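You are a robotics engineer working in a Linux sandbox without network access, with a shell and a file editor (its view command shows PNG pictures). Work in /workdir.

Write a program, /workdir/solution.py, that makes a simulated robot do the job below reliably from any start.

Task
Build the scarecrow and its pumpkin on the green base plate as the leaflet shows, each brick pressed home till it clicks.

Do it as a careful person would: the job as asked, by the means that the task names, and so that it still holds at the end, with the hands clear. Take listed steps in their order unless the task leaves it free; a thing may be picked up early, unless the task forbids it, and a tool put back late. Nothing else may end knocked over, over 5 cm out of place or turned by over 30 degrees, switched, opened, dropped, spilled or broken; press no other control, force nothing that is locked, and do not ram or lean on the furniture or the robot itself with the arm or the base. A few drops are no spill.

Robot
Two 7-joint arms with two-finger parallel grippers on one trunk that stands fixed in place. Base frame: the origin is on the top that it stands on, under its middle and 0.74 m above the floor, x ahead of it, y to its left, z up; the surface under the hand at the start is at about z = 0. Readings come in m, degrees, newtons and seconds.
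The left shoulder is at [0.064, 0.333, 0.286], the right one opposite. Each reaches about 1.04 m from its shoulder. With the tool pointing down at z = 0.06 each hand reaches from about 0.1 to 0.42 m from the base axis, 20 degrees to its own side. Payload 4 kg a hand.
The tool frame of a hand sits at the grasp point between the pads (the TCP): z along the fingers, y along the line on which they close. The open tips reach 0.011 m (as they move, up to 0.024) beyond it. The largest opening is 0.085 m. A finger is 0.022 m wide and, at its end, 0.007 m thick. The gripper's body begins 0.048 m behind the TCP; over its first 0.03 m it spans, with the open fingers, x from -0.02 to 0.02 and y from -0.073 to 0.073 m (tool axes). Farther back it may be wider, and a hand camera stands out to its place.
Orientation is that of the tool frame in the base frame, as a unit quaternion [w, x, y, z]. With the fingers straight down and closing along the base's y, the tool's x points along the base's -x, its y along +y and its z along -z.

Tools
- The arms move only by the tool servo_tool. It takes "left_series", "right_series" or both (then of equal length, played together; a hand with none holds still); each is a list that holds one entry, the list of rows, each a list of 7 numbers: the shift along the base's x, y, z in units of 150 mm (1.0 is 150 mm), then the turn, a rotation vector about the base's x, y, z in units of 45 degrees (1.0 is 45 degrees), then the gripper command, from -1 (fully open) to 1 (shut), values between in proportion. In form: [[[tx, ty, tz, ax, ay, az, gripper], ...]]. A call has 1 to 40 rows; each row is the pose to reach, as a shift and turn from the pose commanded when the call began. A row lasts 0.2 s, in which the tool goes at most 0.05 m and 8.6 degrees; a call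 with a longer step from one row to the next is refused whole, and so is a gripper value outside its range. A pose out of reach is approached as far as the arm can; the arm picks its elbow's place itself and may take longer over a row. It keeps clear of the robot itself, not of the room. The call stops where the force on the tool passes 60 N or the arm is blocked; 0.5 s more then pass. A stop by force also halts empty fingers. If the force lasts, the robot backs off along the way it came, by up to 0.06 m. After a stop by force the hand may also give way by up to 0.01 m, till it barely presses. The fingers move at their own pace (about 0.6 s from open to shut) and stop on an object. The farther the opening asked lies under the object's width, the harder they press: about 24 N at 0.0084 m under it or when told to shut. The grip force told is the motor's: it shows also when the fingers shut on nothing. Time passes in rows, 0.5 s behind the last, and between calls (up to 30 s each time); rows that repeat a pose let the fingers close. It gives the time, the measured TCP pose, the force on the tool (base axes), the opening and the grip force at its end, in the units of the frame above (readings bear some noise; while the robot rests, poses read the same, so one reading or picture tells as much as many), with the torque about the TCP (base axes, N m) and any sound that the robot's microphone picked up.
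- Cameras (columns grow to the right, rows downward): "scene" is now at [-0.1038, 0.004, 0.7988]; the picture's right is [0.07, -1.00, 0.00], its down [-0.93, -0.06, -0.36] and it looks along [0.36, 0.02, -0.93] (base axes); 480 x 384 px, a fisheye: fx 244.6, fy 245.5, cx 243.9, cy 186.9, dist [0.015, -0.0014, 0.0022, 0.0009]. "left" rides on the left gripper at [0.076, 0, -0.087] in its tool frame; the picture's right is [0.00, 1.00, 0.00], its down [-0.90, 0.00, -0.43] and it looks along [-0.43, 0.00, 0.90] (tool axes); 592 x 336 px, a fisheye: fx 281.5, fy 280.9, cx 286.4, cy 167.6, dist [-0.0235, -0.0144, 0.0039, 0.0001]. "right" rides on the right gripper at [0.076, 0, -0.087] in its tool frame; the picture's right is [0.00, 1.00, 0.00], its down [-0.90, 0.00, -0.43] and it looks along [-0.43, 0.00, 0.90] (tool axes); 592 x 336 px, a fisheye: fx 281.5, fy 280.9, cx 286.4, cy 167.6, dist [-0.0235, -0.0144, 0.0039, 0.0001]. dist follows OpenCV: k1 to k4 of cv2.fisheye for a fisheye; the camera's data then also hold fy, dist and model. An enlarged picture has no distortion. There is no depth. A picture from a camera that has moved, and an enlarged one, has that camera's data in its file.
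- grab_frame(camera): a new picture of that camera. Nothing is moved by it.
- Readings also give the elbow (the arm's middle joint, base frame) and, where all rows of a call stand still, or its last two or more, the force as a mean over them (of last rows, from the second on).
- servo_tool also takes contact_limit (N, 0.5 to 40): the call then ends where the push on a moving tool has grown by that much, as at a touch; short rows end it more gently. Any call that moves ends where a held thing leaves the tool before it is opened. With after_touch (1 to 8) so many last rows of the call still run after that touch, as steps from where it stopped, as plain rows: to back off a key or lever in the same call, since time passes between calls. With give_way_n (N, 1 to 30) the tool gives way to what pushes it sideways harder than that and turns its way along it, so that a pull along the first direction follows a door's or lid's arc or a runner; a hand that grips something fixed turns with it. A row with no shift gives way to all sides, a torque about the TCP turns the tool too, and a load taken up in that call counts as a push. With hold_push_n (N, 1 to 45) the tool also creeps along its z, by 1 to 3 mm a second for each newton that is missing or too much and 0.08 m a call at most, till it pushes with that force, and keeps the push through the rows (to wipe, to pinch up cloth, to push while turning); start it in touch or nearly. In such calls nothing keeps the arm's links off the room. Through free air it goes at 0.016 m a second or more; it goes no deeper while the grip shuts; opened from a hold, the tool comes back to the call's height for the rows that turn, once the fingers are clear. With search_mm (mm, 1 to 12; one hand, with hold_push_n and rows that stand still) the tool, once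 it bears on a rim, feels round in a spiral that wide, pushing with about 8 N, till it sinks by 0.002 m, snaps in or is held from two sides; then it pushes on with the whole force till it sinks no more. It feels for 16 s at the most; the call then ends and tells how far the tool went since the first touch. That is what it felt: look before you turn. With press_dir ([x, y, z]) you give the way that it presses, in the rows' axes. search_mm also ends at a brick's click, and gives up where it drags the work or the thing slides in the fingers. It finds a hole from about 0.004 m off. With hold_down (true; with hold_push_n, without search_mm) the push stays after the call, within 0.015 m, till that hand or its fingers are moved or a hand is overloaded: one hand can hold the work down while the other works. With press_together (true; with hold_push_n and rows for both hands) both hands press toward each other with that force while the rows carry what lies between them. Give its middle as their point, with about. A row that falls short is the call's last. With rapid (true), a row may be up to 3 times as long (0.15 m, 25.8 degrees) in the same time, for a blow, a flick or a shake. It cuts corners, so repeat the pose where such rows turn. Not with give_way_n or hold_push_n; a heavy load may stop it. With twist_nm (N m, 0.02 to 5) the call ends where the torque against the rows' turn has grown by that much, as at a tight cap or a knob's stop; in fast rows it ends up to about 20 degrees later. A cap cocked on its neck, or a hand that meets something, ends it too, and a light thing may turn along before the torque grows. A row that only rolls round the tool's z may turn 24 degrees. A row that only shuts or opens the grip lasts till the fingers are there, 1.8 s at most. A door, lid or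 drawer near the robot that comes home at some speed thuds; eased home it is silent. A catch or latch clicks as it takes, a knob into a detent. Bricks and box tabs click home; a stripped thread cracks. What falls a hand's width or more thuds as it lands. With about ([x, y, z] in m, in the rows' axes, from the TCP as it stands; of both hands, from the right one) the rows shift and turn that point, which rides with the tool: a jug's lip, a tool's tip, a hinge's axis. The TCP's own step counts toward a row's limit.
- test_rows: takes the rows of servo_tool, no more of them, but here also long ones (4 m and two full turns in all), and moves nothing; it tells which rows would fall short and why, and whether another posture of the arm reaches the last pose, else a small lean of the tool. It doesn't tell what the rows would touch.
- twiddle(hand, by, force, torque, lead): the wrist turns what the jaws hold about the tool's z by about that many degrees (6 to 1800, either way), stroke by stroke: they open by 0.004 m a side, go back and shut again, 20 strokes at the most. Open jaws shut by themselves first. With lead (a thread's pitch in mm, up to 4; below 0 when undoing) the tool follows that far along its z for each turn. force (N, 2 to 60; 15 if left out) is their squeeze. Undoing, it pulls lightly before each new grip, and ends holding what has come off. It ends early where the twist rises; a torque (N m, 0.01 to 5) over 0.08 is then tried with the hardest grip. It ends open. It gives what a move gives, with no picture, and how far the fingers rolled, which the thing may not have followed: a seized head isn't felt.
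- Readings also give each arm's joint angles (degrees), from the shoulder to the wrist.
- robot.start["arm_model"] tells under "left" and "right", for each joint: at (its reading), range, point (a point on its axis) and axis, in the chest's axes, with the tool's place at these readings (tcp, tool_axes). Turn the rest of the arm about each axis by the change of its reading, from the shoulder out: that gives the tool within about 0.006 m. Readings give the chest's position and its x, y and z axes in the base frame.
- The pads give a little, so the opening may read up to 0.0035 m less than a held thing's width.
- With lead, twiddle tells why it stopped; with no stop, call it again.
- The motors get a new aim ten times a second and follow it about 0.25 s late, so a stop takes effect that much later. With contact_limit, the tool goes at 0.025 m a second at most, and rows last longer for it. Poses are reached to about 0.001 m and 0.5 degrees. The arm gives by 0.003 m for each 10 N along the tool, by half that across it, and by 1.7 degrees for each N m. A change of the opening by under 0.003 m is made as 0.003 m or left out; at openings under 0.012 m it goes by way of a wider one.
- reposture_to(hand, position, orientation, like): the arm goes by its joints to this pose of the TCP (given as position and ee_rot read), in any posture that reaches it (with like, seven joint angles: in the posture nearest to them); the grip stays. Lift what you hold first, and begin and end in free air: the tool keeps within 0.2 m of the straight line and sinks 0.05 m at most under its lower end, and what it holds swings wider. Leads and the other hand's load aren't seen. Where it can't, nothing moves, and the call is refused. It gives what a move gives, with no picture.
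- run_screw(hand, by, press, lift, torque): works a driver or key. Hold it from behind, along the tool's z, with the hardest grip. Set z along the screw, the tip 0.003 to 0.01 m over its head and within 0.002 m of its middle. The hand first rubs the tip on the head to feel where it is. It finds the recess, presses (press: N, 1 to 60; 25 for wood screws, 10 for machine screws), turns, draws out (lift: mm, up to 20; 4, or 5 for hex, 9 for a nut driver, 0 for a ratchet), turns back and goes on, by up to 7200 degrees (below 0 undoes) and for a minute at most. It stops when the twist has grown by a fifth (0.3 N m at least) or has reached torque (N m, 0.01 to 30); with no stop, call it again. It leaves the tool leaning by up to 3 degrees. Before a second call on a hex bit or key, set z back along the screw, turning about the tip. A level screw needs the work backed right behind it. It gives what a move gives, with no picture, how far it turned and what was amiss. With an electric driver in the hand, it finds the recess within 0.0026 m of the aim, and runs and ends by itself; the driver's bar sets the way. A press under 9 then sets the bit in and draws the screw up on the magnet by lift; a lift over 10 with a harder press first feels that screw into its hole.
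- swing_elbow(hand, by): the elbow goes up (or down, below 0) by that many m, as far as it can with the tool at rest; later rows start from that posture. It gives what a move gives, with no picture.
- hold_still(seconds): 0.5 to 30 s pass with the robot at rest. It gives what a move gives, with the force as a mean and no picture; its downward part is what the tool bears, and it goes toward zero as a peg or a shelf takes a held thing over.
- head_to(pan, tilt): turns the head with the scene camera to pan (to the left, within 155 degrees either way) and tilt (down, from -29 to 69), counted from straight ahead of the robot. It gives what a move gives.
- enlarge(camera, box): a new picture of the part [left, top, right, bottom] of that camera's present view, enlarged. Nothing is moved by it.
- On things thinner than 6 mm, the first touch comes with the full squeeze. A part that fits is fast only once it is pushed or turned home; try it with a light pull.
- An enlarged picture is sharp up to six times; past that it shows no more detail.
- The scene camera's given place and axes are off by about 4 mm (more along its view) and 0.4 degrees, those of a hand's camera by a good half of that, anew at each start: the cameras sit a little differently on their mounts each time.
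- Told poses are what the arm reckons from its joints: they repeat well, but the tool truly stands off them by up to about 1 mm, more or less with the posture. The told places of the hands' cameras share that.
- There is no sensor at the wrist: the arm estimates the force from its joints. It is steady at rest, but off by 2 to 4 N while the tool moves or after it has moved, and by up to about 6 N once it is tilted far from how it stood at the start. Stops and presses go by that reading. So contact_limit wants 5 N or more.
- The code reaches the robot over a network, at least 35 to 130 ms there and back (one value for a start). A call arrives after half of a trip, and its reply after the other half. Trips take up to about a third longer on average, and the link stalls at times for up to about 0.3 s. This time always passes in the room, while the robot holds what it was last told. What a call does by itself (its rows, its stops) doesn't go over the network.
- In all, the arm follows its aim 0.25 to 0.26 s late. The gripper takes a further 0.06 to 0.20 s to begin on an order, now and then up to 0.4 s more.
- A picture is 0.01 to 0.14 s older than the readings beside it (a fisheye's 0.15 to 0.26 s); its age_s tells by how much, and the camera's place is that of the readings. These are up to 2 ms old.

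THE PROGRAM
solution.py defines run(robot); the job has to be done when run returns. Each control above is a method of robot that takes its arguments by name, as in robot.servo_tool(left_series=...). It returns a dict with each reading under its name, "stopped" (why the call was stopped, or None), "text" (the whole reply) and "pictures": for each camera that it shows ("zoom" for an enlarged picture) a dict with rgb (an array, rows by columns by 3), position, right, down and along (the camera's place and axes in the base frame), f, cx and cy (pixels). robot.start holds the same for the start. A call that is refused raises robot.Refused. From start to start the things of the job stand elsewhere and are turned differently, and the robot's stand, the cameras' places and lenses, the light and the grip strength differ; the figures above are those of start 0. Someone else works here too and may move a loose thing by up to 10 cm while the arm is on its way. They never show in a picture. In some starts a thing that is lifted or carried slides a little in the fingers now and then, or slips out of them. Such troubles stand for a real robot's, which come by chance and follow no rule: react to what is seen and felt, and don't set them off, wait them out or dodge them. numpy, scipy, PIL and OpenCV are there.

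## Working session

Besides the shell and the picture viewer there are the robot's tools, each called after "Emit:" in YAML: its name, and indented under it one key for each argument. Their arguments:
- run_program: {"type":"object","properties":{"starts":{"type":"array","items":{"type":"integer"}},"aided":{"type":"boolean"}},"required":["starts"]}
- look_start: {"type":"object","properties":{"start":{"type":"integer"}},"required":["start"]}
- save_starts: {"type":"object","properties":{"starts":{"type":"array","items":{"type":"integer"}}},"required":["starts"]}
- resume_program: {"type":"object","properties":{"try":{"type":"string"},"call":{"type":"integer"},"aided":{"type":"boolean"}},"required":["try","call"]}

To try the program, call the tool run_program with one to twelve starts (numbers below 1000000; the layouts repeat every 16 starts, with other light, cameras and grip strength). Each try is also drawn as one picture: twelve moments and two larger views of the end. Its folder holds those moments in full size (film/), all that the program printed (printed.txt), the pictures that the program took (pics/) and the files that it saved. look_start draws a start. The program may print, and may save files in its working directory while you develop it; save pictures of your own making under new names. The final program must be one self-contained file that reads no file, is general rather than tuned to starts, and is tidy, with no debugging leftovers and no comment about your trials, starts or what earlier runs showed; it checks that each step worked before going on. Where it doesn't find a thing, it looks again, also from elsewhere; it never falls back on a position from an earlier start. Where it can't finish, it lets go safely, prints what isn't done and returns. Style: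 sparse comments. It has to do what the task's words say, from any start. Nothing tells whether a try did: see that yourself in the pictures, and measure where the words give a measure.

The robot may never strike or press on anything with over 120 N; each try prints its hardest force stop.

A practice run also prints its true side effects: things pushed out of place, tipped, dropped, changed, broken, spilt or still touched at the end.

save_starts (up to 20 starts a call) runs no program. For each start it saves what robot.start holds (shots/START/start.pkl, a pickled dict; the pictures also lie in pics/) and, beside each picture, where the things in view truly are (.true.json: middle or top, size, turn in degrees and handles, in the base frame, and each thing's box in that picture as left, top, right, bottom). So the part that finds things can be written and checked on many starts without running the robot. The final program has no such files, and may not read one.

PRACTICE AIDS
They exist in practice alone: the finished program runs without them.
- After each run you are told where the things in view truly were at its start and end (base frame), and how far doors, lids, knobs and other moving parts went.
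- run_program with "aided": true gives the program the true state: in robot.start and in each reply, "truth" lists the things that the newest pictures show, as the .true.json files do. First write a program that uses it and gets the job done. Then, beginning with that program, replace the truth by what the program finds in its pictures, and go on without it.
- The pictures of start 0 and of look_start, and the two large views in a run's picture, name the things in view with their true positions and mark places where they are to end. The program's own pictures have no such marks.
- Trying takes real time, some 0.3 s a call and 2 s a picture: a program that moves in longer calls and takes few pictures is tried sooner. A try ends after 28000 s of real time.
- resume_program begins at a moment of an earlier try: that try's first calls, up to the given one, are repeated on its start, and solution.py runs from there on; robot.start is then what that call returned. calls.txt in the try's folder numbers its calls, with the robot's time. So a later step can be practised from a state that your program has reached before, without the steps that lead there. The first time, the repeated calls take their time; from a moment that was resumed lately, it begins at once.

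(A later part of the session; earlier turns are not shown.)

```bash
cd /workdir; cat src/60_crew.py
```

```text
# ---------------------------------------------------------------- getting about and looking round

PARKING_AZIMUTH = 135
FREE = (0.006, 0.006, 0.006, 5, 5, 5)
LEVEL = (0.006, 0.006, 0.0005, 0.05, 0.05, 5)
CLEARLY = 0.08  # by how much a new fit has to beat an old one


def fit_twice(view, shape, guess, reach=0.003, slack=FREE):
    return Fit(view, shape, Fit(view, shape, guess, slack, reach).frame, slack, 0.0008)


def greener(view, shape, new, old):
    """From -1 to 1: whether the green of the plate lies in a picture as a new pose has it, or as the old one."""
    points = apply(old, np.mgrid[-0.085:0.086:0.0034, -0.068:0.069:0.0034, -PLATE_HEIGHT:1].reshape(3, -1).T)
    points = points[view.shows(points)]

    def expected(frame):
        plate, *bricks = (solid.placed(frame) for solid in shape.solids)
        return 1.0 * (plate.grown(0.0005).hides(points, view.eye) & ~hidden(points, view.eye, bricks))

    if len(points) == 0:
        return 0.0
    change = expected(new) - expected(old)
    return change @ (2 * likeness(view.colours(points), view.white, "green") - 1) / max(np.abs(change).sum(), 20)


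class Crew:
    """The two arms and the three cameras, and what they know of the table."""

    def __init__(self, robot):
        self.robot = robot
        self.ear = Ear()
        self.arms = [Arm(robot, name, self.ear) for name in ("left", "right")]
        self.head, self.head_frame = Lens(robot, "scene"), None
        self.world = World([arm.chain.shoulder for arm in self.arms])
        self.planner = Planner(self.world, self.arms)
        self.stale = self.head_is_lost = True
        self.pans = itertools.cycle((0, 25, -25))

    def move(self, arm, target, skin=None):
        skin = hand_skin(arm.opening) if skin is None else skin
        routes = arm.chain.routes(arm.joints, arm.aim, target, skin, self.world.solids())
        for path, _ in itertools.islice(routes, 5):
            if arm.can_follow(path):
                return arm.go(path + path[-1:])
        raise NoWay(f"no way for the {arm.name} arm")

    def rise(self, arm):
        if arm.aim[2, 3] < SAFE_HEIGHT - 0.005:
            target = arm.chain.raised(arm.aim, SAFE_HEIGHT, straighten=True)
            try:
                self.move(arm, target)
            except NoWay:
                back = arm.aim @ shift(z=-0.05)
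                arm.follow(straight(arm.aim, back) + straight(back, target))

    def swing(self, arm, tool, splits=2):
        """Takes a raised arm by its joints to the perch over a tool pose, if need be in parts."""
        target, joints = arm.chain.perch(tool)
        try:
            arm.reposture(target, joints)
        except self.robot.Refused:
            if not splits:
                raise NoWay(f"the {arm.name} arm cannot swing round") from None
            halfway = np.mean([arm.chain.polar(frame[:3, 3])[1] for frame in (arm.aim, target)])
            self.swing(arm, arm.chain.toward(halfway), splits - 1)
            self.swing(arm, tool, splits - 1)

    def park(self, arm):
        if not arm.parked:
            self.rise(arm)
            self.swing(arm, arm.chain.toward(PARKING_AZIMUTH * np.sign(arm.chain.shoulder[1])))
            arm.parked = True

    def bring(self, arm, target, directly=False):
        """Takes an empty hand to a pose, with the other arm out of the way."""
        for other in self.arms:
            if other is not arm:
                self.park(other)
        if directly or within(arm.aim, target, 0.05, 20):
            with contextlib.suppress(NoWay):
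                return self.move(arm, target)
        self.rise(arm)
        self.swing(arm, target)
        self.move(arm, target)

    def bring_to_view(self, arm, point, distance, lowest=0.08, unlike=None):
        arm.opening = FULL_OPENING
        for tool in itertools.islice(self.planner.viewpoints(arm, point, distance, lowest, unlike), 4):
            with contextlib.suppress(NoWay), self.planner.trial(arm, tool):
                return self.bring(arm, tool)
        raise NoWay(f"the {arm.name} hand finds no place to look from")

    def learn_white(self, lens, view):
        world = self.world
        points = apply(world.board, np.mgrid[-0.31:0.31:0.01, -0.09:0.09:0.01, BOARD_SIZE[2]:1].reshape(3, -1).T)
        points = points[view.shows(points) & ~hidden(points, view.eye, [s.grown(0.008) for s in world.things()])]
        if len(points) > 20:
            colours = view.colours(points)
            lens.white = view.white = np.median(colours[colours.sum(1) >= np.percentile(colours.sum(1), 40)], 0)

    def look(self, arm, points):
        view = arm.look(points)
        if arm.lens.white is None:
            view.white = self.head.white
            self.learn_white(arm.lens, view)
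        return view

    def fit_structure(self, arm, view, radius):
        """The plate with what is built on it, where it was or else within a radius; None if it is not seen."""
        world = self.world
        shape, guess = world.structure(), world.plate

        def fitted(frame):
            if arm.calibrated and world.plate_is_level() and world.off_board(frame[:3, 3]) < -0.05:
                first = Fit(view, shape, level(frame, PLATE_TOP), LEVEL, 0.003)
                return Fit(view, shape, level(first.frame, PLATE_TOP), LEVEL, 0.0012)
            return fit_twice(view, shape, frame)

        fits = [fitted(guess)]
        for height in (0, -0.006, 0.006):
            if any(fit.agreement > 0.55 for fit in fits):
                break
            plate = locate(view, BASE, guess[:3, 3], radius, lambda point: BOARD_SIZE[2] + height)
            if plate:
                frame = BASE.nearest_twin(plate.frame, guess)
                fits += [fitted(frame @ turn(Z, t)) for t in ((0, 180) if world.built else (0,))]
        best = max(fits, key=lambda fit: fit.agreement + CLEARLY * (fit is fits[0]))
        for _ in range(4):
            # The studs repeat, so a fit can be one stud off.
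            shifted = [best.frame @ pose(PITCH * way) for way in (X, -X, Y, -Y)]
            votes = [greener(view, shape, frame, best.frame) for frame in shifted]
            rivals = [(fitted(frame), 0.3 * vote) for frame, vote in zip(shifted, votes) if vote > 0.45]
            rival, bonus = max(rivals, key=lambda entry: entry[0].agreement + entry[1], default=(best, 0))
            if rival.agreement + bonus < best.agreement + CLEARLY:
                break
            note("one stud off", votes, best.agreement, rival.agreement)  #D
            best = rival
        if len(fits) > 1 or best.agreement < .5: note("structure", len(fits), best.outline, best.detail, best.shown)  #D
        unmoved = gap(best.frame, guess)[0] < 0.0015 and best.outline > 0.6
        return best if best.agreement > 0.42 or unmoved else None

    def look_at_structure(self, arm, unlike=None):
        """Looks at the plate from above with an empty hand."""
        world = self.world
        height = world.top() - world.plate[2, 3]
        self.bring_to_view(arm, world.plate[:3, 3] + 0.6 * height * Z, 0.2 + 0.45 * height, world.top() + 0.045, unlike)
        corners = [solid.grown(0.012).corners() for solid in world.stack()]
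        fit = self.fit_structure(arm, self.look(arm, np.vstack(corners)), 0.04)
        if fit is None:
            raise Missing("the plate is not where it was")
        return fit

    def calibrate(self, arm):
        """Finds how a hand's camera sits on its mount, from two looks at the plate."""
        world = self.world
        first = self.look_at_structure(arm)
        second = self.look_at_structure(arm, unlike=arm.aim)
        seen = [(fit.view.frame, inverse(fit.view.frame) @ fit.frame) for fit in (first, second)]
        flat = world.plate_is_level()

        def plate_at(x):
            return shift(*x[6:8], PLATE_TOP + x[8]) @ turn(Z, x[9])

        def errors(x):
            spread = np.array([4e-4, 4e-4, 4e-4, 0.004, 0.004, 0.003]) * (1 if flat else [1, 1, 1, 20, 20, 1])
            mount = moved(np.eye(4), x[:6])
            misses = np.ravel([difference(camera @ mount @ plate, plate_at(x)) / spread for camera, plate in seen])
            return np.r_[misses, x[:3] / [0.003, 0.003, 0.005], x[3:6] / 0.005, x[8] / (1e-4 if flat else 0.003)]

        start = np.r_[np.zeros(6), first.frame[:2, 3], 0, heading(first.frame)]
        result = least_squares(errors, start, x_scale=[1e-3] * 9 + [0.1])
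        note("calibration", arm.name, result.x[:3] * 1e3, np.degrees(result.x[3:6]), "worst", np.abs(result.fun).max(), first.agreement, second.agreement, arm.lens.white)  #D
        if np.abs(result.fun).max() > 6:
            world.plate = level(second.frame, world.plate[2, 3])
            raise Trouble("the two looks at the plate disagree")
        arm.lens.correction = moved(np.eye(4), result.x[:6])
        offset = (plate_at(result.x) - world.plate)[:3, 3] * [1, 1, 0]
        if not any(other.calibrated for other in self.arms) and np.linalg.norm(offset) < 0.02:
            world.nudge(offset)
            self.head.correction = inverse(self.head_frame) @ pose(offset) @ self.head_frame
        world.plate, arm.calibrated = plate_at(result.x), True

    def head_view(self, points):
        view = self.head.picture(self.head_frame, points)[0]
        arms = self.world.trunk[len(MAST):] + [solid for arm in self.arms for solid in arm.body()]
        view.screens = [s.grown(0.009) for s in MAST] + [s.grown(-0.25 * s.half.min()) for s in arms]
        return view

    def survey(self):
        """Parks the arms and goes over the whole table with the head camera."""
        world = self.world
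        for arm in self.arms:
            self.park(arm)
        if self.head_is_lost:
            self.robot.head_to(pan=next(self.pans), tilt=68.5)
            self.head_frame = camera_frame(self.robot.grab_frame(camera="scene")["pictures"]["scene"])
        self.head_is_lost = True
        self.find_furniture()
        centres = np.array([(x, y, 0.0) for x in (0.2, 0.62) for y in (-0.57, -0.19, 0.19, 0.57)])
        tiles = [self.head_view(disc(centre, 0.27)) for centre in centres]
        if not (self.find_plate(tiles) or self.find_plate(self.views_from_hands())):
            raise Missing("the plate is not in sight")
        self.head_is_lost, found = False, []
        for centre, tile in zip(centres, tiles):
            tile.screens += [s.grown(0.004) for s in world.tower()]
            found += bricks_in(tile, world.floor,
                               lambda p: apart(centre, p) < apart(centres, p).min() + 0.02 and self.in_reach(p), 0.6)
        eye, screens = tiles[0].eye, tiles[0].screens
        out_of_sight = [b for b in world.loose if hidden(b.solid.corners(), eye, screens).mean() > 0.3]
        world.loose = []
        self.merge([world.grounded(self.levelled(brick), eye) for brick in found] + out_of_sight)
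        self.stale = False
        note_stock(world)  #D

    def in_reach(self, point):
        return point[0] > -0.055 and self.world.off_board(point) < 0.29

    def find_furniture(self):
        """Finds the board, the leaflet and the bin, each first in a wide view and then in a close one."""
        world = self.world
        wide = self.head_view(disc((0.3, 0, 0), 1.0))
        links = np.vstack([np.linspace(*arm.chain.forward(arm.joints)[1][[1, 3]], 30) for arm in self.arms])
        grey = np.median(wide.colours(links[wide.contains(wide.project(links))]), 0)

        def find(probes, period, allowed):
            rough = find_pale(wide, paleness(wide, grey), probes, period, allowed)[0]
            view = self.head_view(apply(rough, probes(0.07).reshape(-1, 3)))
            view.screens = wide.screens
            frame, score = find_pale(view, paleness(view, grey), probes, period,
                                     lambda places: apart(places, rough[:3, 3]) < 0.07)
            note(probes.__name__[:-7], rough[:2, 3] * 1e3, frame[:2, 3] * 1e3, heading(frame), score, view.f)  #D
            return frame if score > 0.25 else None, view

        board, view = find(board_probes, 180, lambda places: np.abs(places[:, 1]) < 0.6)
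        if board is not None:
            world.board = board
        if world.board is None:
            raise Missing("the board is not in sight")
        self.learn_white(self.head, view)
        for name, probes, period, solids in (("leaflet", leaflet_probes, 360, LEAFLET), ("bin", bin_probes, 90, BIN)):
            frame = find(probes, period, lambda places: np.abs(world.off_board(places) - 0.22) < 0.15)[0]
            if frame is not None:
                setattr(world, name, frame)
                wide.screens = wide.screens + [solid.placed(frame) for solid in solids]

    def views_from_hands(self):
        """Wide views of the board's two halves, each from the nearer hand."""
        views = []
        for point in apply(self.world.board, [-0.16 * X, 0.16 * X]):
            arm = self.arms_for(point)[0]
            with contextlib.suppress(NoWay):
                self.bring_to_view(arm, point, 0.4, lowest=0.22)
                views.append(self.look(arm, disc(point, 0.28)))
        return views

    def find_plate(self, tiles):
        """Takes the plate's pose from the best of some wide views. Returns whether it shows in any."""
        world, seen = self.world, []
        for tile in tiles:
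            tile.screens += [s.grown(0.003) for s in world.furniture()]
            for point in coloured_spots(tile, "green")[:1]:
                if self.in_reach(point) and tile.contains(tile.project(disc(point, 0.04))).all():
                    plate = locate(tile, BASE, point, BASE.radius, lambda p: BOARD_SIZE[2])
                    if plate:
                        note("green", plate.middle * 1e3, plate.merit)  #D
                        seen.append((plate.merit, plate.frame, tile))
        if not seen:
            return False
        _, frame, tile = max(seen, key=lambda entry: entry[0])
        frame = level(frame, PLATE_TOP)
        if world.plate is not None:
            frame = BASE.nearest_twin(frame, world.plate)
            if world.built and gap(frame, world.plate)[1] > 10:
                shape, slack = world.structure(), [0.003] * 3 + [2] * 3
                frame = max(frame, frame @ turn(Z, 180), key=lambda f: Fit(tile, shape, f, slack).outline)
        if world.plate is None or not within(frame, world.plate, 0.008, 3):
            world.plate = frame
        return True

    def levelled(self, brick):
        """From afar, tilts are trusted only at the board's edge."""
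        edge = self.world.off_board(brick.solid.corners())
        if lean(brick.frame) < 25 and (edge.min() > 0.003 or edge.max() < 0):
            attitude = turn(Z, heading(brick.frame))
            brick.frame = resting(brick.kind, attitude, brick.middle, self.world.floor(brick.middle))
        return brick

    def merge(self, bricks):
        """Adds bricks to those known; of two in one place the one that was seen better stays."""
        kept = []
        for brick in sorted(bricks + self.world.loose, key=lambda b: -b.merit):
            if all(min(brick.solid.distance(b.middle), b.solid.distance(brick.middle)) > 0.004 for b in kept):
                kept.append(brick)
        self.world.loose = kept

    def take_stock(self, arm, point, radius):
        """Takes a picture with a hand's camera and brings the bricks within a radius of a point up to date."""
        world = self.world
        view = self.look(arm, np.vstack([disc(point + z * Z, radius) for z in (-0.01, 0.02)]))
        view.screens += world.trunk + [s.grown(0.002) for s in world.tower() + world.furniture()]
        found = bricks_in(view, world.floor, lambda p: apart(p, point) < radius and self.in_reach(p), 0.8)
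        followed = [refine(view, b.kind, b.frame, 0.004) for b in world.loose if apart(b.middle, point) < radius]
        found = [b for b in found if b.merit > 0.45]
        found += [Brick(b.kind, b.frame, b.merit + CLEARLY) for b in followed
                  if b.merit > (0.5 if world.off_plate(b.middle) < 0 else 0.62)]
        found = [world.grounded(brick, view.eye) for brick in found]
        for brick in found:
            in_view = view.shows(brick.solid.corners()).mean() > 0.7 or apart(brick.middle, point) < 0.02
            if in_view and brick.merit > 0.57:
                brick.merit += 1
        world.loose = [b for b in world.loose if not view.shows(b.solid.grown(0.005).corners()).all()
                       or apart(b.middle, point) > radius - 0.015]
        for brick in world.loose:
            brick.merit = min(brick.merit, 0.99)
        self.merge(found)
        return [brick for brick in found if brick in world.loose]

    def look_on_structure(self, arm, kind):
        """Looks for a brick that has come to lie on what is built."""
        world = self.world
        fit = self.look_at_structure(arm)
        world.plate, view, tower = fit.frame, fit.view, world.tower()
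        view.screens += [solid for step, solid in zip(world.built, tower) if step.kind is kind]
        seen = []
        for support, frame in [(BASE, world.plate)] + [(step.kind, world.plate @ step.seat) for step in world.built]:
            floor = frame[2, 3] + STUD_HEIGHT
            brick = locate(view, kind, apply(frame, 0.012 * Z), support.radius, lambda point: floor)
            if brick and brick.merit > 0.55 and all(solid.distance(brick.middle) > 0.001 for solid in tower):
                seen.append(brick)
        note("on structure", [(b.middle.round(3), round(b.merit, 2)) for b in seen])  #D
        self.merge(sorted(seen, key=lambda brick: brick.merit)[-1:])

    def blind_spots(self):
        """Points on the table that the head camera cannot see, nearest to the board first."""
        world = self.world
        grid = np.mgrid[0.02:0.95:0.02, -0.8:0.8:0.02, 0.012:1].reshape(3, -1).T
        solids = world.trunk + world.furniture() + world.tower()
        screens = solids + [s for arm in self.arms if arm.parked for s in arm.body()]
        free = np.min([s.distance(grid) for s in solids], 0) > 0.015
        points = grid[free & hidden(grid, self.head_frame[:3, 3], screens) & (world.off_board(grid) < 0.2)]
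        return points[np.argsort(world.off_board(points))]

    def arms_for(self, point):
        return sorted(self.arms, key=lambda a: abs(a.chain.polar(point)[0] - 0.4) - 0.1 * a.calibrated + 0.1 * a.parked)

    def arm_at(self, point):
        """The arm that is at work, or else the one that is best placed for a point."""
        arm = min(self.arms_for(point), key=lambda a: a.parked)
        self.ready(arm)
        return arm

    def look_round(self, point, again=False):
        for arm in self.arms_for(point):
            with contextlib.suppress(NoWay):
                self.ready(arm)
                self.bring_to_view(arm, point, 0.3, unlike=arm.aim if again else None)
                self.take_stock(arm, point, 0.15)
                note("search", point * 1e3, [b.kind.name for b in self.world.loose if apart(b.middle, point) < .15])  #D
                return

    def comb(self, points, kind):
        """Looks round some points, in their order, until a brick of a kind shows."""
        while len(points) and not self.world.surely_has(kind):
            point = points[apart(points, points[0]) < 0.12][:60].mean(0)
            points = points[1:][apart(points[1:], point) > 0.1]
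            self.look_round(point)

    def search(self, kind):
        """Looks for a brick with the hands' cameras, first where the head camera sees badly."""
        world = self.world
        for arm in self.arms:
            self.park(arm)
        doubtful = [b.middle for b in world.loose if b.kind.colour == kind.colour and b.merit < 0.62]
        self.comb(np.vstack(doubtful + [self.blind_spots()]), kind)
        if not world.surely_has(kind):
            self.look_on_structure(self.arm_at(world.plate[:3, 3]), kind)
        everywhere = np.mgrid[0.0:0.95:0.05, -0.8:0.8:0.05, 0.012:1].reshape(3, -1).T
        everywhere = everywhere[np.argsort(world.off_board(everywhere))]
        self.comb(everywhere[world.off_board(everywhere) < 0.27], kind)
        if not world.of_kind(kind):
            raise Stuck(f"no {kind.name} is to be found")

    def ready(self, arm):
        """Calibrates a hand's camera, unless that is done or it cannot look at the plate. Returns whether it did."""
        if arm.calibrated:
            return False
        with contextlib.suppress(NoWay):
            self.calibrate(arm)
        return arm.calibrated
```

```bash
cd /workdir; cat src/50_planning.py
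```

```text
# ---------------------------------------------------------------- choosing grasps

LOOKING_DISTANCE = 0.075
RELEASE_GAP = 0.004
SEATING_TILTS = (0, -10, 10, -18, 18, -25, 25, -32, 32)
CARRYING_TILTS = (0, -12, 12, -24, 24, -34, 34, -44, 44)
AWKWARD_TILTS, SKEWS = range(-56, 57, 7), (0, -15, 15, -30, 30)
AXES = np.vstack([np.eye(3), -np.eye(3)])


def upward(kind, frame):
    """The direction in the brick that points up."""
    up = AXES[(AXES @ frame[2, :3]).argmax()]
    return unit(frame[2, :3] * [1, 1, 0]) if kind.cylinder and not up[2] else up


def standing(up):
    """An attitude in which a given direction in the brick points up."""
    side = unit(np.cross(up, np.eye(3)[np.abs(up).argmin()]))
    return pose(matrix=np.array([side, np.cross(up, side), up]))


def next_ups(kind, up):
    """The directions in a fallen brick to bring up next, each a quarter turn that the fingers can span."""
    sideways = [turn(Z, a)[:3, 0] for a in range(0, 360, 45 if kind.cylinder else 90)]
    if up[2]:
        spanned = [new for new in sideways if extent(kind.body, np.cross(up, new)) < 0.033]
        return [new for new in spanned if extent(kind.body, new) < 0.02] or spanned
    return [Z] if extent(kind.body, np.cross(up, Z)) < 0.033 else [X, -X]


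def extent(solid, direction):
    if solid.cylinder:
        return np.hypot(*direction[:2]) * solid.half[0] + abs(direction[2]) * solid.half[2]
    return np.abs(direction) @ solid.half


class Grasp:
    """The tool's pose in the brick's frame, and the fingers' opening on the way there.

    The entry is that pose before the fingers shut; where it differs, they turn the brick square.
    """

    def __init__(self, tool, width, opening, cost, entry=None):
        self.tool, self.width, self.opening, self.cost = tool, width, opening, cost
        self.entry = tool if entry is None else entry


def grasps(kind, frame, tilts, skews=(0,)):
    up = upward(kind, frame)
    box = kind.body if up[2] > 0 else kind.hull
    if not kind.cylinder:
        closings = [axis for axis in AXES if not axis @ up]
    elif up[2]:
        closings, skews = [turn(Z, a)[:3, 0] for a in range(0, 360, 15)], (0,)
    else:
        closings = [np.cross(up, Z), np.cross(Z, up), Z, -Z]
    height = 2 * extent(box, up)
    thin = height < 0.012
    depths = {height - 0.0012: 0} if thin else {min(height - 0.006, 0.024): 0, min(height - 0.0105, 0.018): 0.6}
    for closing in closings:
        width, along = 2 * extent(box, closing), np.cross(up, closing)
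        spare = 0 if kind.cylinder else extent(box, along) - 0.01
        offsets = [0.0] + [s * d for d in (0.006, 0.016, 0.032, 0.048) if d < spare for s in (1, -1)]
        for tilt, skew, offset, depth, space in itertools.product(tilts, skews, offsets, depths, (0.008, 0.0035)):
            matrix = np.c_[along, closing, -up] @ turn(Y, tilt)[:3, :3]
            slope = abs(np.sin(np.radians(tilt)))
            opening = width / np.cos(np.radians(skew)) + 0.022 * np.tan(np.radians(abs(skew))) + 2 * space
            if opening > FULL_OPENING or depth - 0.011 * slope < 0.001:
                continue
            tip = box.frame[:3, 3] + along * (offset + 0.007 * matrix[:, 2] @ along)
            tip = tip + up * (height / 2 - depth + 0.011 * slope)
            cost = abs(tilt) * (0.15 if thin else 0.04) + 120 * abs(offset) + depths[depth]
            cost += 20 * max(width - 0.032, 0) + (0.5 if space < 0.005 else 0) + 0.08 * abs(skew)
            tool = pose(tip - matrix[:, 2] * tip_reach(width), matrix)
            yield Grasp(tool, width, opening, cost, pose(tip) @ turn(up, skew) @ pose(-tip) @ tool)


def turning_grasps(kind, up, new):
    """Slanting grasps with which the hand clears the table both before and after a quarter turn."""
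    width = 2 * extent(kind.hull, np.cross(up, new))
    for sign, tilt, space in itertools.product((1, -1), (45, 35, 55), (0.008, 0.0035)):
        closing, cos, sin = sign * np.cross(up, new), np.cos(np.radians(tilt)), np.sin(np.radians(tilt))
        along, tip = -up * cos - new * sin, kind.hull.frame[:3, 3]
        for way, slope in ((up, sin), (new, cos)):
            half = extent(kind.hull, way)
            tip = tip + way * max(half - 0.02, 0.011 * slope + 0.002 - half)
        tool = pose(tip - along * tip_reach(width), np.c_[np.cross(closing, along), closing, along])
        yield Grasp(tool, width, width + 2 * space, 0.5 if space < 0.005 else 0)


def cargo_skin(kind, grasp):
    return np.vstack([hand_skin(grasp.width), apply(inverse(grasp.tool), kind.skin)])


def lifted(tool):
    return shift(z=0.025) @ tool @ shift(z=-0.025)


class Goal:
    """Where a brick is to go; with no step it is only put down."""

    def __init__(self, frame, step=None, cost=0.0):
        self.frame, self.step, self.cost = frame, step, cost


class Plan:
    def __init__(self, arm, brick, grasp, goal, cost):
        self.arm, self.brick, self.grasp, self.goal, self.cost = arm, brick, grasp, goal, cost
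        self.tool = brick.frame @ grasp.entry
        self.approach = self.tool @ shift(z=-LOOKING_DISTANCE)


class Planner:
    def __init__(self, world, arms):
        self.world, self.arms = world, arms
        self.barred = []
        self.worst_direct = 3.5

    @contextlib.contextmanager
    def trial(self, arm, tool):
        """Bars a pose from the next plans if what is tried there fails."""
        self.barred.append((arm, tool))
        yield
        self.barred.pop()

    def above(self, goal, kind, held):
        """The tool's pose from which a held brick goes straight down to its goal."""
        rise = 0.045
        if goal.step:
            rise = max(rise, self.world.top() + 0.025 + kind.height - goal.frame[2, 3])
        return shift(z=rise) @ goal.frame @ inverse(held)

    def strain(self, arm, tool):
        """A cost for working near the ends of the arm's reach."""
        stretch = arm.chain.stretch(tool)
        if not 0.25 < stretch < 0.726 or any(a is arm and within(tool, t, 0.03, 12) for a, t in self.barred):
            return np.inf
        return 12 * max(stretch - 0.64, 0) + 12 * max(0.3 - stretch, 0)

    def arrival(self, arm, target, opening, solids):
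        """The joints with which the empty hand gets to a pose, or None."""
        if within(arm.aim, target, 0.05, 20):
            start, joints = arm.aim, arm.joints
        else:
            start, joints = arm.chain.perch(target)
        route = next(arm.wary_chain.routes(joints, start, target, hand_skin(opening), solids), None)
        return route and route[1]

    def delivery(self, arm, joints, start, kind, grasp, goal, solids):
        """Whether a held brick can be brought to its goal."""
        tool, above = goal.frame @ grasp.tool, self.above(goal, kind, inverse(grasp.tool))
        routes = arm.wary_chain.routes(joints, start, above, cargo_skin(kind, grasp), solids)
        down = straight(above, shift(z=-0.008) @ tool)
        return any(arm.chain.track(end, down) for _, end in itertools.islice(routes, 3))

    def best_goal(self, arm, joints, start, kind, grasp, goals, solids):
        options = []
        for goal in goals:
            tool = goal.frame @ grasp.tool
            options.append((goal.cost + self.strain(arm, tool) + 0.003 * gap(tool, start)[1], goal, tool))
        tries = 0
        for cost, goal, tool in sorted(options, key=lambda option: option[0]):
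            if np.isinf(cost) or tries == 3:
                break
            opening = grasp.width + 2 * RELEASE_GAP
            if all(hand_room(shift(z=z) @ tool, opening, solids) > 0.0005 for z in (0, 0.02, 0.05, 0.09)):
                tries += 1
                if self.delivery(arm, joints, start, kind, grasp, goal, solids):
                    return cost, goal
        return np.inf, None

    def plan(self, brick, arms, choice, goals, limit=np.inf, margin=0.007):
        """The cheapest way to pick a brick with one of a choice of grasps and bring it to a goal, or None."""
        things, ground = self.world.things(brick), self.world.ground()
        options = []
        for grasp, arm in itertools.product(choice, arms):
            tool = brick.frame @ grasp.entry
            slant = 180 - lean(tool @ CAMERA_MOUNT)
            cost = grasp.cost + self.strain(arm, tool) + (0.4 if arm.parked else 0) + 0.025 * max(slant - 48, 0)
            if gap(arm.aim, tool)[0] < 0.13:
                cost += min(0.02 * gap(arm.aim, tool)[1], 0.7)
            options.append((cost, arm, grasp, tool))
        best, tries = None, 0
        for cost, arm, grasp, tool in sorted(options, key=lambda option: option[0]):
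            if cost >= limit or tries == 60:
                break
            room = np.inf
            for back in (0, 0.012, 0.03):
                if room >= 0.0005:
                    room = min(room, hand_room(tool @ shift(z=-back), grasp.opening, things, margin))
            cost += 400 * max(0.005 - room, 0) + 600 * max(0.0025 - room, 0)
            if room < 0.0005 or cost >= limit or any(hand_room(tool, opening, ground, margin) < 0.0003
                                                     for opening in (grasp.width + 0.006, grasp.opening)):
                continue
            ends = [goal for goal in goals if np.isfinite(self.strain(arm, goal.frame @ grasp.tool))
                    and hand_room(goal.frame @ grasp.tool, grasp.width + 2 * RELEASE_GAP, ground + things) > 0.0005]
            if not ends:
                continue
            tries += 1
            approach = tool @ shift(z=-LOOKING_DISTANCE)
            joints = self.arrival(arm, approach, grasp.opening, self.world.solids())
            there_and_back = straight(approach, tool) + straight(tool, lifted(tool))
            result = joints is not None and arm.chain.track(joints, there_and_back)
            if result:
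                more, goal = self.best_goal(arm, result[0], lifted(tool), brick.kind, grasp, ends, ground + things)
                if cost + more < limit:
                    limit = cost + more
                    best = Plan(arm, brick, grasp, goal, limit)
                    limit -= 0.15
        return best

    def seats(self, step):
        return [Goal(self.world.plate @ step.seat @ turn(Z, angle), step) for angle in step.kind.turns]

    def resting_places(self, kind, arms):
        """A few free points near the plate that are well in reach and away from tall things."""
        world = self.world
        tall = world.trunk + world.furniture()

        def merit(spot):
            point, room = spot
            reach = min(abs(arm.chain.polar(point)[0] - 0.45) for arm in arms)
            distance = apart(point, world.plate[:3, 3])
            nearest = min(solid.distance(point + 0.07 * Z) for solid in tall)
            return (20 * room - 6 * max(reach - 0.1, 0) - 2 * distance - 12 * max(0.17 - distance, 0)
                    - 12 * max(0.16 - nearest, 0) - 0.8 * (point[2] == 0))

        chosen = []
        for point, _ in sorted(world.free_spots(kind), key=merit, reverse=True):
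            if len(chosen) < 6 and all(apart(point, other) > 0.07 for other in chosen):
                chosen.append(point)
        return chosen

    def turning_cost(self, kind, frame, solids):
        """Roughly what the next quarter turn of a fallen brick will cost; nothing for an upright one."""
        up = upward(kind, frame)
        if up[2] == 1:
            return 0
        options = [(self.strain(arm, frame @ grasp.tool), arm, grasp) for new in next_ups(kind, up)
                   for grasp in turning_grasps(kind, up, new) if not grasp.cost for arm in self.arms]
        options.sort(key=lambda option: option[0])
        roomy = ((cost, arm, frame @ grasp.tool, grasp.opening) for cost, arm, grasp in options
                 if np.isfinite(cost) and hand_room(frame @ grasp.tool, grasp.opening, solids) > 0.003)
        for k, (cost, arm, tool, opening) in enumerate(itertools.islice(roomy, 4)):
            if self.arrival(arm, tool, opening, solids) is not None:
                inward = unit((arm.chain.shoulder - tool[:3, 3]) * [1, 1, 0])
                return cost + max(inward @ tool[:3, 2], 0) + 0.3 * k
        return np.inf

    def put_downs(self, brick, up, arms):
        goals, solids = [], self.world.solids(brick)
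        for k, point in enumerate(self.resting_places(brick.kind, arms)):
            for yaw in range(0, 360, 45):
                frame = resting(brick.kind, turn(Z, yaw) @ standing(up), point, point[2])
                goals.append(Goal(frame, cost=0.15 * k + self.turning_cost(brick.kind, frame, solids)))
        return [goal for goal in goals if np.isfinite(goal.cost)]

    def toward(self, step, brick, arms):
        """The next move that gets a brick nearer to its seat: straight there, turned over or to a better place."""
        if upward(brick.kind, brick.frame)[2] < 1:
            return self.turn_over(brick, arms) or self.aside(brick, arms)
        choice = grasps(brick.kind, brick.frame, SEATING_TILTS)
        return self.plan(brick, arms, choice, self.seats(step), self.worst_direct) or self.aside(brick, arms)

    def aside(self, brick, arms):
        """A move to a free place, if need be with an awkward grasp and little room."""
        kind, frame = brick.kind, brick.frame
        goals = self.put_downs(brick, upward(kind, frame), arms)
        return (self.plan(brick, arms, grasps(kind, frame, CARRYING_TILTS), goals)
                or self.plan(brick, arms, grasps(kind, frame, AWKWARD_TILTS, SKEWS), goals, margin=0.001))

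    def turn_over(self, brick, arms):
        up, best = upward(brick.kind, brick.frame), None
        for new in next_ups(brick.kind, up):
            choice, goals = turning_grasps(brick.kind, up, new), self.put_downs(brick, new, arms)
            best = self.plan(brick, arms, choice, goals, best.cost if best else np.inf) or best
        return best

    def pressing_poses(self, arm, point):
        """Poses of the shut hand with its tips on a point, the most upright first."""
        solids, facing = self.world.solids(), split_turn(DOWN, arm.aim)[1]
        for tilt, yaw in itertools.product(SEATING_TILTS, (0, 90, -90, 180)):
            tips = pose(point) @ turn(Z, facing + yaw) @ DOWN @ turn(Y, tilt)
            tool = tips @ shift(0.011 * np.sign(tilt), 0, -tip_reach(0))
            if np.isfinite(self.strain(arm, tool)) and hand_room(shift(z=0.008) @ tool, 0, solids) > 0.002:
                yield tool

    def choose_facing(self, arms):
        """The plate looks the same both ways round: take the way in which the pumpkin is easiest to set."""
        world, step = self.world, STEPS[-1]

        def cost(plate):
            with world.supposing(plate, STEPS[:-1], []):
                point = self.resting_places(step.kind, arms)[0]
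                stand_in = Brick(step.kind, resting(step.kind, np.eye(4), point, point[2]))
                plan = self.plan(stand_in, arms, grasps(step.kind, stand_in.frame, SEATING_TILTS), self.seats(step))
            return plan.cost if plan else np.inf

        world.plate = min(world.plate, world.plate @ turn(Z, 180), key=cost)

    def boxed_in(self, brick, arms):
        """Whether the scarecrow, once it has grown, will be in the way of picking this brick."""
        world = self.world
        if apart(brick.middle, world.plate[:3, 3]) > 0.2:
            return False
        last = max(k for k, step in enumerate(STEPS) if step.kind is brick.kind)
        with world.supposing(world.plate, STEPS[:last], [brick]):
            plan = self.toward(STEPS[last], brick, arms)
        return plan is None or plan.cost > 2.4

    def viewpoints(self, arm, point, distance, lowest, unlike=None):
        """Tool poses from which the hand's camera sees a point, the easiest first."""
        solids = self.world.solids()
        walls = self.world.trunk + self.world.furniture()
        options = []
        for yaw, tilt in itertools.product(range(0, 360, 30), (0, -20, 20, -40, 35)):
            attitude = turn(Z, yaw) @ DOWN @ turn(Y, tilt)
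            tool = pose(point - apply(attitude @ CAMERA_MOUNT, distance * Z)) @ attitude
            roll = wrap(yaw + 180 - arm.chain.polar(tool[:3, 3])[1])
            alike = 0 if unlike is None else max(110 - gap(tool, unlike)[1], 0)
            if tool[2, 3] > lowest:
                cost = self.strain(arm, tool) + 0.03 * abs(tilt) + 0.006 * abs(abs(roll) - 60) + 0.3 * alike
                options.append((cost, tool))
        for cost, tool in sorted(options, key=lambda option: option[0]):
            eye = apply(tool, CAMERA_MOUNT[:3, 3])
            if np.isfinite(cost) and hand_room(tool, FULL_OPENING, solids) > 0.015 \
                    and hidden(disc(point, 0.03), eye, walls).mean() < 0.3 \
                    and self.arrival(arm, tool, FULL_OPENING, solids) is not None:
                yield tool
```

```bash
cd /workdir; cat src/70_job.py src/80_run.py
```

```text
# ---------------------------------------------------------------- handling bricks

PARTING_PRESS, LIGHT_PRESS, GRIP_PRESS, TOP_PRESS = 7, 17, 25, 42  # N
STUD_FORCE = 3.6  # N that it may take at most to push a brick over one stud
ENTERED, HALF_IN, SEATED = 0.0035, 0.0023, 0.0015  # heights over the seat
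DABS = [(0, 0)] * 3 + [0.0006 * turn(Z, angle)[:2, 0] for angle in (0, 180, 60, 240, 120, 300)]


def pressing_force(step):
    """Less for the bricks that overhang."""
    return TOP_PRESS if abs(step.seat[0, 3]) < 0.04 else GRIP_PRESS


class Load:
    """A brick in a hand; held is its pose in the tool's frame."""

    def __init__(self, plan):
        self.arm, self.kind, self.grasp, self.goal = plan.arm, plan.brick.kind, plan.grasp, plan.goal
        self.held, self.setbacks = inverse(plan.grasp.tool), 0

    def is_held(self):
        return abs(self.arm.width - self.grasp.width) < 0.005

    def check(self):
        if not self.is_held():
            raise Trouble(f"the {self.kind.name} is not between the fingers")

    def skin(self):
        return np.vstack([hand_skin(self.grasp.width), apply(self.held, self.kind.skin)])

    def fit(self, view):
        """Finds the brick in a picture from its hand, also if it has slid."""
        guess, tips = view.tool @ self.held, view.tool @ shift(z=0.015)
        slides = itertools.product((0, -0.004, 0.004, -0.008, 0.008), (0, 0.004, -0.004, 0.008), (0, -8, 8, -18, 18))
        fits = []
        for x, z, pitch in sorted(slides, key=lambda s: abs(s[0]) + abs(s[1]) + 0.0004 * abs(s[2])):
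            slid = tips @ shift(x, 0, z) @ turn(Y, pitch) @ inverse(tips) @ guess
            fits.append(fit_twice(view, self.kind.shape, slid, 0.002))
            if fits[-1].agreement > 0.5:
                break
        best = max(fits, key=lambda fit: fit.agreement)
        note_held(self, view, best, len(fits))  #D
        self.held = inverse(view.tool) @ best.frame
        return best.frame


class Handler(Crew):
    load, unpressed = None, False

    def approach(self, plan):
        with self.planner.trial(plan.arm, plan.tool):
            self.bring(plan.arm, plan.approach)

    def look_closely(self, plan, replan):
        """Goes over a brick and plans anew from a close look, till the hand is where the plan begins."""
        arm, kind = plan.arm, plan.brick.kind
        for _ in range(4):
            arm.opening = max(plan.grasp.opening, 0.06)
            self.approach(plan)
            point = plan.brick.middle
            for radius in (kind.radius + 0.035, 0.17):
                found = [brick for brick in self.take_stock(arm, point, radius) if brick.kind is kind]
                if found:
                    break
            else:
                self.world.forget(plan.brick)
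                raise (Missing if plan.brick.merit > 0.6 else Trouble)(f"the {kind.name} is not where it was")
            brick = min(found, key=lambda b: apart(b.middle, point))
            note("  seen", (brick.middle - point) * 1e3, "z", brick.solid.corners()[:, 2].min() * 1e3, "lean", lean(brick.frame), "merit", brick.merit)  #D
            plan = replan(brick, [arm])
            if plan is None:
                raise Trouble(f"the {arm.name} hand cannot take the {kind.name}")
            note_plan(plan)  #D
            if within(plan.approach, arm.aim, 0.025, 15) and brick.merit > 1:
                return plan
        self.approach(plan)
        return plan

    def pick(self, plan):
        arm, name = plan.arm, plan.brick.kind.name
        arm.opening = plan.grasp.opening
        near = plan.tool @ shift(z=-0.028)
        path = straight(arm.aim, plan.approach) + straight(plan.approach, near)
        self.planner.barred.append((arm, plan.tool))
        if not arm.can_follow(path + [plan.tool]):
            raise NoWay(f"the {arm.name} hand does not get to the {name}")
        arm.go(path)
        if arm.feel_toward(plan.tool) > 0.002:
            arm.follow(straight(arm.aim, plan.approach))
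            raise Trouble(f"the fingers met something at the {name}")
        arm.grip(0)
        load = Load(plan)
        if not load.is_held():
            arm.grip(plan.grasp.opening)
            arm.follow(straight(arm.aim, plan.approach))
            seen = [brick.kind for brick in self.take_stock(arm, plan.brick.middle, 0.17)]
            raise (Trouble if load.kind in seen else Missing)(f"the fingers missed the {name}")
        self.load = load
        self.planner.barred.clear()
        self.world.forget(plan.brick)
        arm.go(straight(arm.aim, lifted(plan.tool), 0.02))
        load.check()

    def release(self):
        load, self.load = self.load, None
        load.arm.grip(min(load.grasp.width + 2 * RELEASE_GAP, FULL_OPENING))

    def sight(self, seat, touching=False):
        """One picture of the held brick over the structure. Returns the tool's pose with the brick seated."""
        world, load = self.world, self.load
        arm, kind = load.arm, load.kind
        load.check()
        brick = kind.hull.placed(arm.tool @ load.held)
        below = kind.hull.placed(world.plate @ seat).grown(0.016)
        view = arm.look(np.vstack([brick.grown(0.006).corners(), below.corners(), disc(world.plate[:3, 3], 0.05)]))
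        view.screens.append(kind.hull.placed(load.fit(view)).grown(0.0005))
        structure = self.fit_structure(arm, view, 0.06)
        if structure:
            note_sight(world, load, seat, view, structure)  #D
            world.plate = structure.frame
        elif not touching:
            raise Missing("the plate is not where it was")
        seated = moved(arm.tool, difference(world.plate @ seat @ inverse(load.held), view.tool))
        if not touching and (apart(seated[:3, 3], arm.aim[:3, 3]) > 0.012 or gap(seated, arm.aim)[1] > 25):
            raise Missing(f"the {kind.name} is too far from its seat")
        return seated

    def hover(self, goal, seat):
        """Brings the held brick to just over its seat, looking on the way."""
        load, arm = self.load, self.load.arm
        self.move(arm, self.planner.above(goal, load.kind, load.held), load.skin())
        seated = self.sight(seat)
        for height in (0.045, 0.012):
            rise = arm.aim[2, 3] - seated[2, 3]
            if rise > height + 0.02:
                across = straight(arm.aim, shift(z=rise) @ seated)
                down = straight(across[-1], shift(z=height) @ seated, 0.015)
                arm.go(across + down + down[-1:])
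                seated = self.sight(seat)
        arm.settle(shift(z=0.007) @ seated)
        return seated

    def engage(self, step, seat, seated):
        """Sets the brick down and presses, anew till it slips onto the studs. Returns its height over the seat."""
        load, arm = self.load, self.load.arm
        count, force = len(self.world.built) + 1, GRIP_PRESS
        for offset in DABS:
            fingers = apply(shift(z=HALF_IN) @ seated, hand_skin(load.grasp.width + 0.002))
            if clearance(fingers, self.world.stack()) < 0:
                arm.back_off(0.03)
                raise Trouble(f"the {load.kind.name} lies too deep between the fingers")
            arm.dab(shift(*offset, 0.0015) @ seated, 0.0055)
            load.check()
            note("  dab", difference(arm.tool, seated)[:3] * 1e3, arm.force[2])  #D
            arm.press(LIGHT_PRESS, seated[2, 3] - 0.002, count)
            if STUD_FORCE * step.studs > LIGHT_PRESS or arm.tool[2, 3] - seated[2, 3] < ENTERED:
                arm.press(force, arm.tool[2, 3] - 0.0012, count)
            arm.dwell(count)
            held, seated = load.held, self.sight(seat, touching=True)
            height = arm.tool[2, 3] - seated[2, 3]
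            if self.ear.home >= count or height < (HALF_IN if force > STUD_FORCE * step.studs else ENTERED):
                break
            if height > 0.007:
                arm.back_off(0.03)
                raise Trouble(f"something is under the {load.kind.name}")
            if gap(held, load.held)[0] > 0.001:
                force = LIGHT_PRESS
            # It stands on the studs: their known height tells how far the picture erred along the line of sight.
            ray = arm.tool[:3, :3] @ (load.held[:3, 3] - CAMERA_MOUNT[:3, 3])
            seated = pose(ray / ray[2] * np.clip(height - STUD_HEIGHT, -0.0007, 0.0007)) @ seated
            arm.unload()
        return height

    def set_brick(self, goal):
        world, load = self.world, self.load
        arm, seat = load.arm, inverse(world.plate) @ goal.frame
        seated = self.hover(goal, seat)
        self.ear.home = min(self.ear.home, len(world.built))
        height = self.engage(goal.step, seat, seated)
        arm.unload(keep=PARTING_PRESS)
        self.release()
        if self.ear.home > len(world.built) and height < SEATED:
            world.built.append(goal.step)
        else:
            world.loose.append(Brick(load.kind, shift(z=height) @ world.plate @ seat))
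            self.unpressed = True
        arm.back_off(self.planner.above(goal, load.kind, load.held)[2, 3] - arm.tool[2, 3])

    def press_on(self, arm, frame, force, count):
        """Presses with the shut fingers till so many bricks are home. Returns how high over a seat they stopped."""
        arm.grip(0)
        for tool in itertools.islice(self.planner.pressing_poses(arm, apply(frame, STUD_HEIGHT * Z)), 6):
            with contextlib.suppress(NoWay):
                self.bring(arm, shift(z=0.028) @ tool, directly=not arm.parked)
                break
        else:
            raise NoWay(f"the {arm.name} hand does not get over the brick")
        arm.settle(shift(z=0.0055) @ tool)
        arm.press(force, tool[2, 3] - 0.007, count)
        arm.dwell(count)
        height = arm.tool[2, 3] - tool[2, 3]
        note("  felt", height * 1e3)  #D
        arm.back_off(0.035)
        return height

    def press_home(self, step, brick):
        """Presses on a brick that stands loose on its seat, till it clicks or is felt to be quite down."""
        world, arm = self.world, self.arm_at(brick.middle)
        count = len(world.built) + 1
        self.ear.home, self.unpressed = min(self.ear.home, count - 1), False
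        for more in (0, 6):
            for spot in step.spots:
                height = self.press_on(arm, world.plate @ step.seat @ spot, pressing_force(step) + more, count)
                if self.ear.home >= count or not -0.004 < height < HALF_IN:
                    break
            if self.ear.home >= count:
                break
            before, world.plate = world.plate, self.look_at_structure(arm).frame
            if height < -0.004 or gap(before, world.plate)[0] > 0.004:
                world.forget(brick)
                return self.find_dropped(arm, step.kind, (world.plate @ step.seat)[:3, 3])
            if height > HALF_IN:
                raise Trouble(f"the {step.name} does not go down")
        else:
            print(f"The {step.name} was pressed quite down, but no click was heard.")
            self.ear.home += 1
        world.forget(brick)
        world.built.append(step)

    def put_down(self, goal):
        load, arm = self.load, self.load.arm
        self.move(arm, self.planner.above(goal, load.kind, load.held), load.skin())
        load.check()
        load.fit(arm.look(load.kind.hull.placed(arm.tool @ load.held).grown(0.015).corners()))
        tool = goal.frame @ inverse(load.held)
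        arm.go(straight(arm.aim, shift(z=0.028) @ tool))
        self.lower_and_let_go(shift(z=-0.001) @ tool)

    def lower_and_let_go(self, tool):
        load, arm = self.load, self.load.arm
        arm.feel_toward(tool)
        load.check()
        self.world.loose.append(Brick(load.kind, arm.tool @ load.held))
        self.release()
        arm.go(straight(arm.aim, lifted(arm.aim), 0.02))

    def deliver(self, goal):
        self.load.goal = goal
        if goal.step:
            self.set_brick(goal)
        else:
            with self.planner.trial(self.load.arm, goal.frame @ self.load.grasp.tool):
                self.put_down(goal)

    def find_dropped(self, arm, kind, point):
        """Looks for a brick round the point over which it left the fingers."""
        world = self.world
        known, below = len(world.of_kind(kind)), point * [1, 1, 0] + 0.015 * Z
        looks = [lambda: self.look_round(below), lambda: self.look_round(below, again=True)]
        if world.off_plate(point) < 0.1:
            looks.insert(0 if world.off_plate(point) < 0.01 else 1, lambda: self.look_on_structure(arm, kind))
        self.stale = self.unpressed = True
        self.rise(arm)
        for look in looks:
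            look()
            if len(world.of_kind(kind)) > known:
                self.stale = False
                return

    def find_plate_again(self):
        """Lifts the hand that holds a brick and looks for the plate with its camera, or else with the head's."""
        load, arm = self.load, self.load.arm
        self.rise(arm)
        round_about = disc(self.world.plate[:3, 3], 0.27)
        view = arm.look(round_about)
        view.screens.append(load.kind.hull.placed(view.tool @ load.held).grown(0.001))
        if not (self.find_plate([view]) or self.find_plate([self.head_view(round_about)])):
            load.setbacks += 2


# ---------------------------------------------------------------- the job

BLANKS = ValueError, IndexError, cv2.error  # from a picture or a plan with nothing in it


class Job(Handler):
    def carry_out(self, plan, replan):
        note_plan(plan)  #D
        if self.ready(plan.arm):
            return
        plan = self.look_closely(plan, replan)
        self.pick(plan)
        self.deliver(plan.goal)
        if not plan.goal.step:
            self.planner.worst_direct = np.inf

    def move_aside(self, bricks):
        """Moves the first of some bricks that can be taken to a free place. Returns whether there was one."""
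        for brick in bricks:
            plan = self.planner.aside(brick, self.arms)
            if plan:
                self.carry_out(plan, self.planner.aside)
                return True
        return False

    def place_load(self):
        """Finds a new way for a brick that is still in the hand."""
        load, arm, planner = self.load, self.load.arm, self.planner
        load.setbacks += 1
        brick, step = Brick(load.kind, arm.tool @ load.held), load.goal.step
        grasp = Grasp(inverse(load.held), load.grasp.width, load.grasp.opening, 0)
        choices = [planner.seats(step)] if step and load.setbacks < 3 else []
        if load.setbacks < 6:
            choices += [planner.put_downs(brick, upward(load.kind, f), [arm]) for f in (load.goal.frame, brick.frame)]
        for goals in choices:
            goal = planner.best_goal(arm, arm.joints, arm.aim, load.kind, grasp, goals, self.world.solids())[1]
            if goal:
                return self.deliver(goal)
        self.lower_and_let_go(shift(z=-brick.solid.corners()[:, 2].min()) @ arm.aim)

    def recover(self):
        """Empties the hands and brings what is known of the table up to date."""
        if self.load and self.load.is_held():
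            if self.stale:
                self.find_plate_again()
            self.place_load()
        elif self.load:
            arm, kind = self.load.arm, self.load.kind
            self.release()
            self.find_dropped(arm, kind, arm.tool[:3, 3])
        if self.stale:
            self.survey()
        if self.ear.home < len(self.world.built):
            self.mend()

    def mend(self):
        """Puts things right after a joint was heard to come apart: notes what has come off and presses the rest."""
        world = self.world
        arm = self.arm_at(world.plate[:3, 3])
        fit = self.look_at_structure(arm)
        world.plate, view = fit.frame, fit.view
        for step in world.uncovered():
            points = apply(world.plate @ step.seat, step.kind.studs * [0.3, 0.3, 0])
            points = points[view.shows(points) & ~hidden(points + 0.005 * Z, view.eye, world.tower())]
            note("  there?", step.name, likeness(view.colours(points), view.white, step.kind.colour) if len(points) else None)  #D
            if len(points) and likeness(view.colours(points), view.white, step.kind.colour).max() < 0.1:
                world.built.remove(step)
                raise Missing(f"the {step.name} has come off")
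        count = len(world.built)
        for step in world.uncovered():
            for spot in step.spots:
                with contextlib.suppress(NoWay):
                    if self.ear.home < count:
                        self.press_on(arm, world.plate @ step.seat @ spot, pressing_force(step), count)
        if self.ear.home < count:
            print("A joint popped and did not click again when it was pressed.")
            self.ear.home = count

    def advance(self, step):
        """Makes one move toward the next step of the leaflet."""
        world, planner = self.world, self.planner
        if not world.of_kind(step.kind):
            self.search(step.kind)
        seat = world.plate @ step.seat
        for brick in world.of_kind(step.kind):
            if self.unpressed and within(step.kind.nearest_twin(brick.frame, seat), shift(z=0.003) @ seat, 0.0045, 4):
                return self.press_home(step, brick)
        if self.move_aside([brick for brick in world.strays() if brick.kind is not step.kind]):
            return
        bricks = [brick for brick in world.strays() if brick.kind is step.kind] or world.of_kind(step.kind)
        replan = functools.partial(planner.toward, step)
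        plans = [plan for plan in (replan(brick, self.arms) for brick in bricks) if plan]
        best = min(plans, key=lambda p: p.cost + (0 if p.goal.step else 3) - 4 * min(p.brick.merit, 0.6), default=None)
        if best is None:
            self.clear_round(bricks[0])
        elif best.goal.step or np.isfinite(planner.worst_direct) or lean(best.brick.frame) > 45:
            self.carry_out(best, replan)
        elif not self.move_aside([b for b in world.loose if b is not best.brick and world.off_plate(b.middle) < 0.06]):
            self.carry_out(best, replan)

    def clear_round(self, brick):
        """Looks again at a brick that cannot be taken as it lies, or else makes room round it."""
        world, solid = self.world, brick.solid
        if self.planner.barred:
            return self.planner.barred.clear()
        if brick.merit < 1:
            self.look_round(brick.middle)
        if brick in world.loose:
            others = sorted((b for b in world.loose if b is not brick), key=lambda b: solid.distance(b.middle))
            if not self.move_aside([b for b in others if solid.distance(b.middle) < 0.08]):
                world.forget(brick)
                raise Missing(f"the {brick.kind.name} cannot be taken")

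    def make_room(self):
        """Moves a brick away that the scarecrow would box in. Returns whether there is none left."""
        return not self.move_aside(brick for brick in self.world.loose if self.planner.boxed_in(brick, self.arms))

    def persist(self, action, tries):
        """Repeats an action, putting right what goes wrong, till it returns that it is done."""
        for _ in range(tries):
            try:
                self.recover()
                if action():
                    return True
            except (Trouble, self.robot.Refused, *BLANKS) as trouble:
                note("!!", trouble if isinstance(trouble, (Trouble, self.robot.Refused)) else "BUG " + repr(trouble))  #D
                if not isinstance(trouble, (Trouble, self.robot.Refused)): note(__import__("traceback").format_exc())  #D
                self.stale |= isinstance(trouble, (Missing, *BLANKS))
        return False

    def build(self, step):
        """Makes a move toward a step, or toward an earlier one that has come off. Returns whether it is built."""
        if step not in self.world.built:
            self.advance(self.world.next_step())
        return step in self.world.built

    def work(self):
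        if not self.persist(lambda: self.planner.choose_facing(self.arms) or True, 6):
            raise Stuck("the board and the plate are not to be found")
        for _ in range(2 * len(STEPS)):
            self.persist(lambda: True, 6)
            step = self.world.next_step()
            if step is None:
                return
            if step.kind is HIPS:
                self.persist(self.make_room, 5)
            self.planner.worst_direct = 3.5
            if not self.persist(functools.partial(self.build, step), 20):
                raise Stuck(f"the {step.name} could not be set")
        raise Stuck("bricks keep coming off")

    def clear_hands(self):
        for _ in range(6):
            with contextlib.suppress(Trouble, self.robot.Refused, *BLANKS):
                if self.load and self.load.is_held():
                    self.load.setbacks = max(self.load.setbacks, 3)
                    self.place_load()
                for arm in self.arms:
                    self.park(arm)
                return


def run(robot):
    robot = spy(robot)  #D
    job = Job(robot)
    try:
        job.work()
    except Stuck as reason:
        left = ", ".join(step.name for step in STEPS if step not in job.world.built)
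        print(f"Not finished: {reason}. Still to be set: {left}.")
    job.clear_hands()
```

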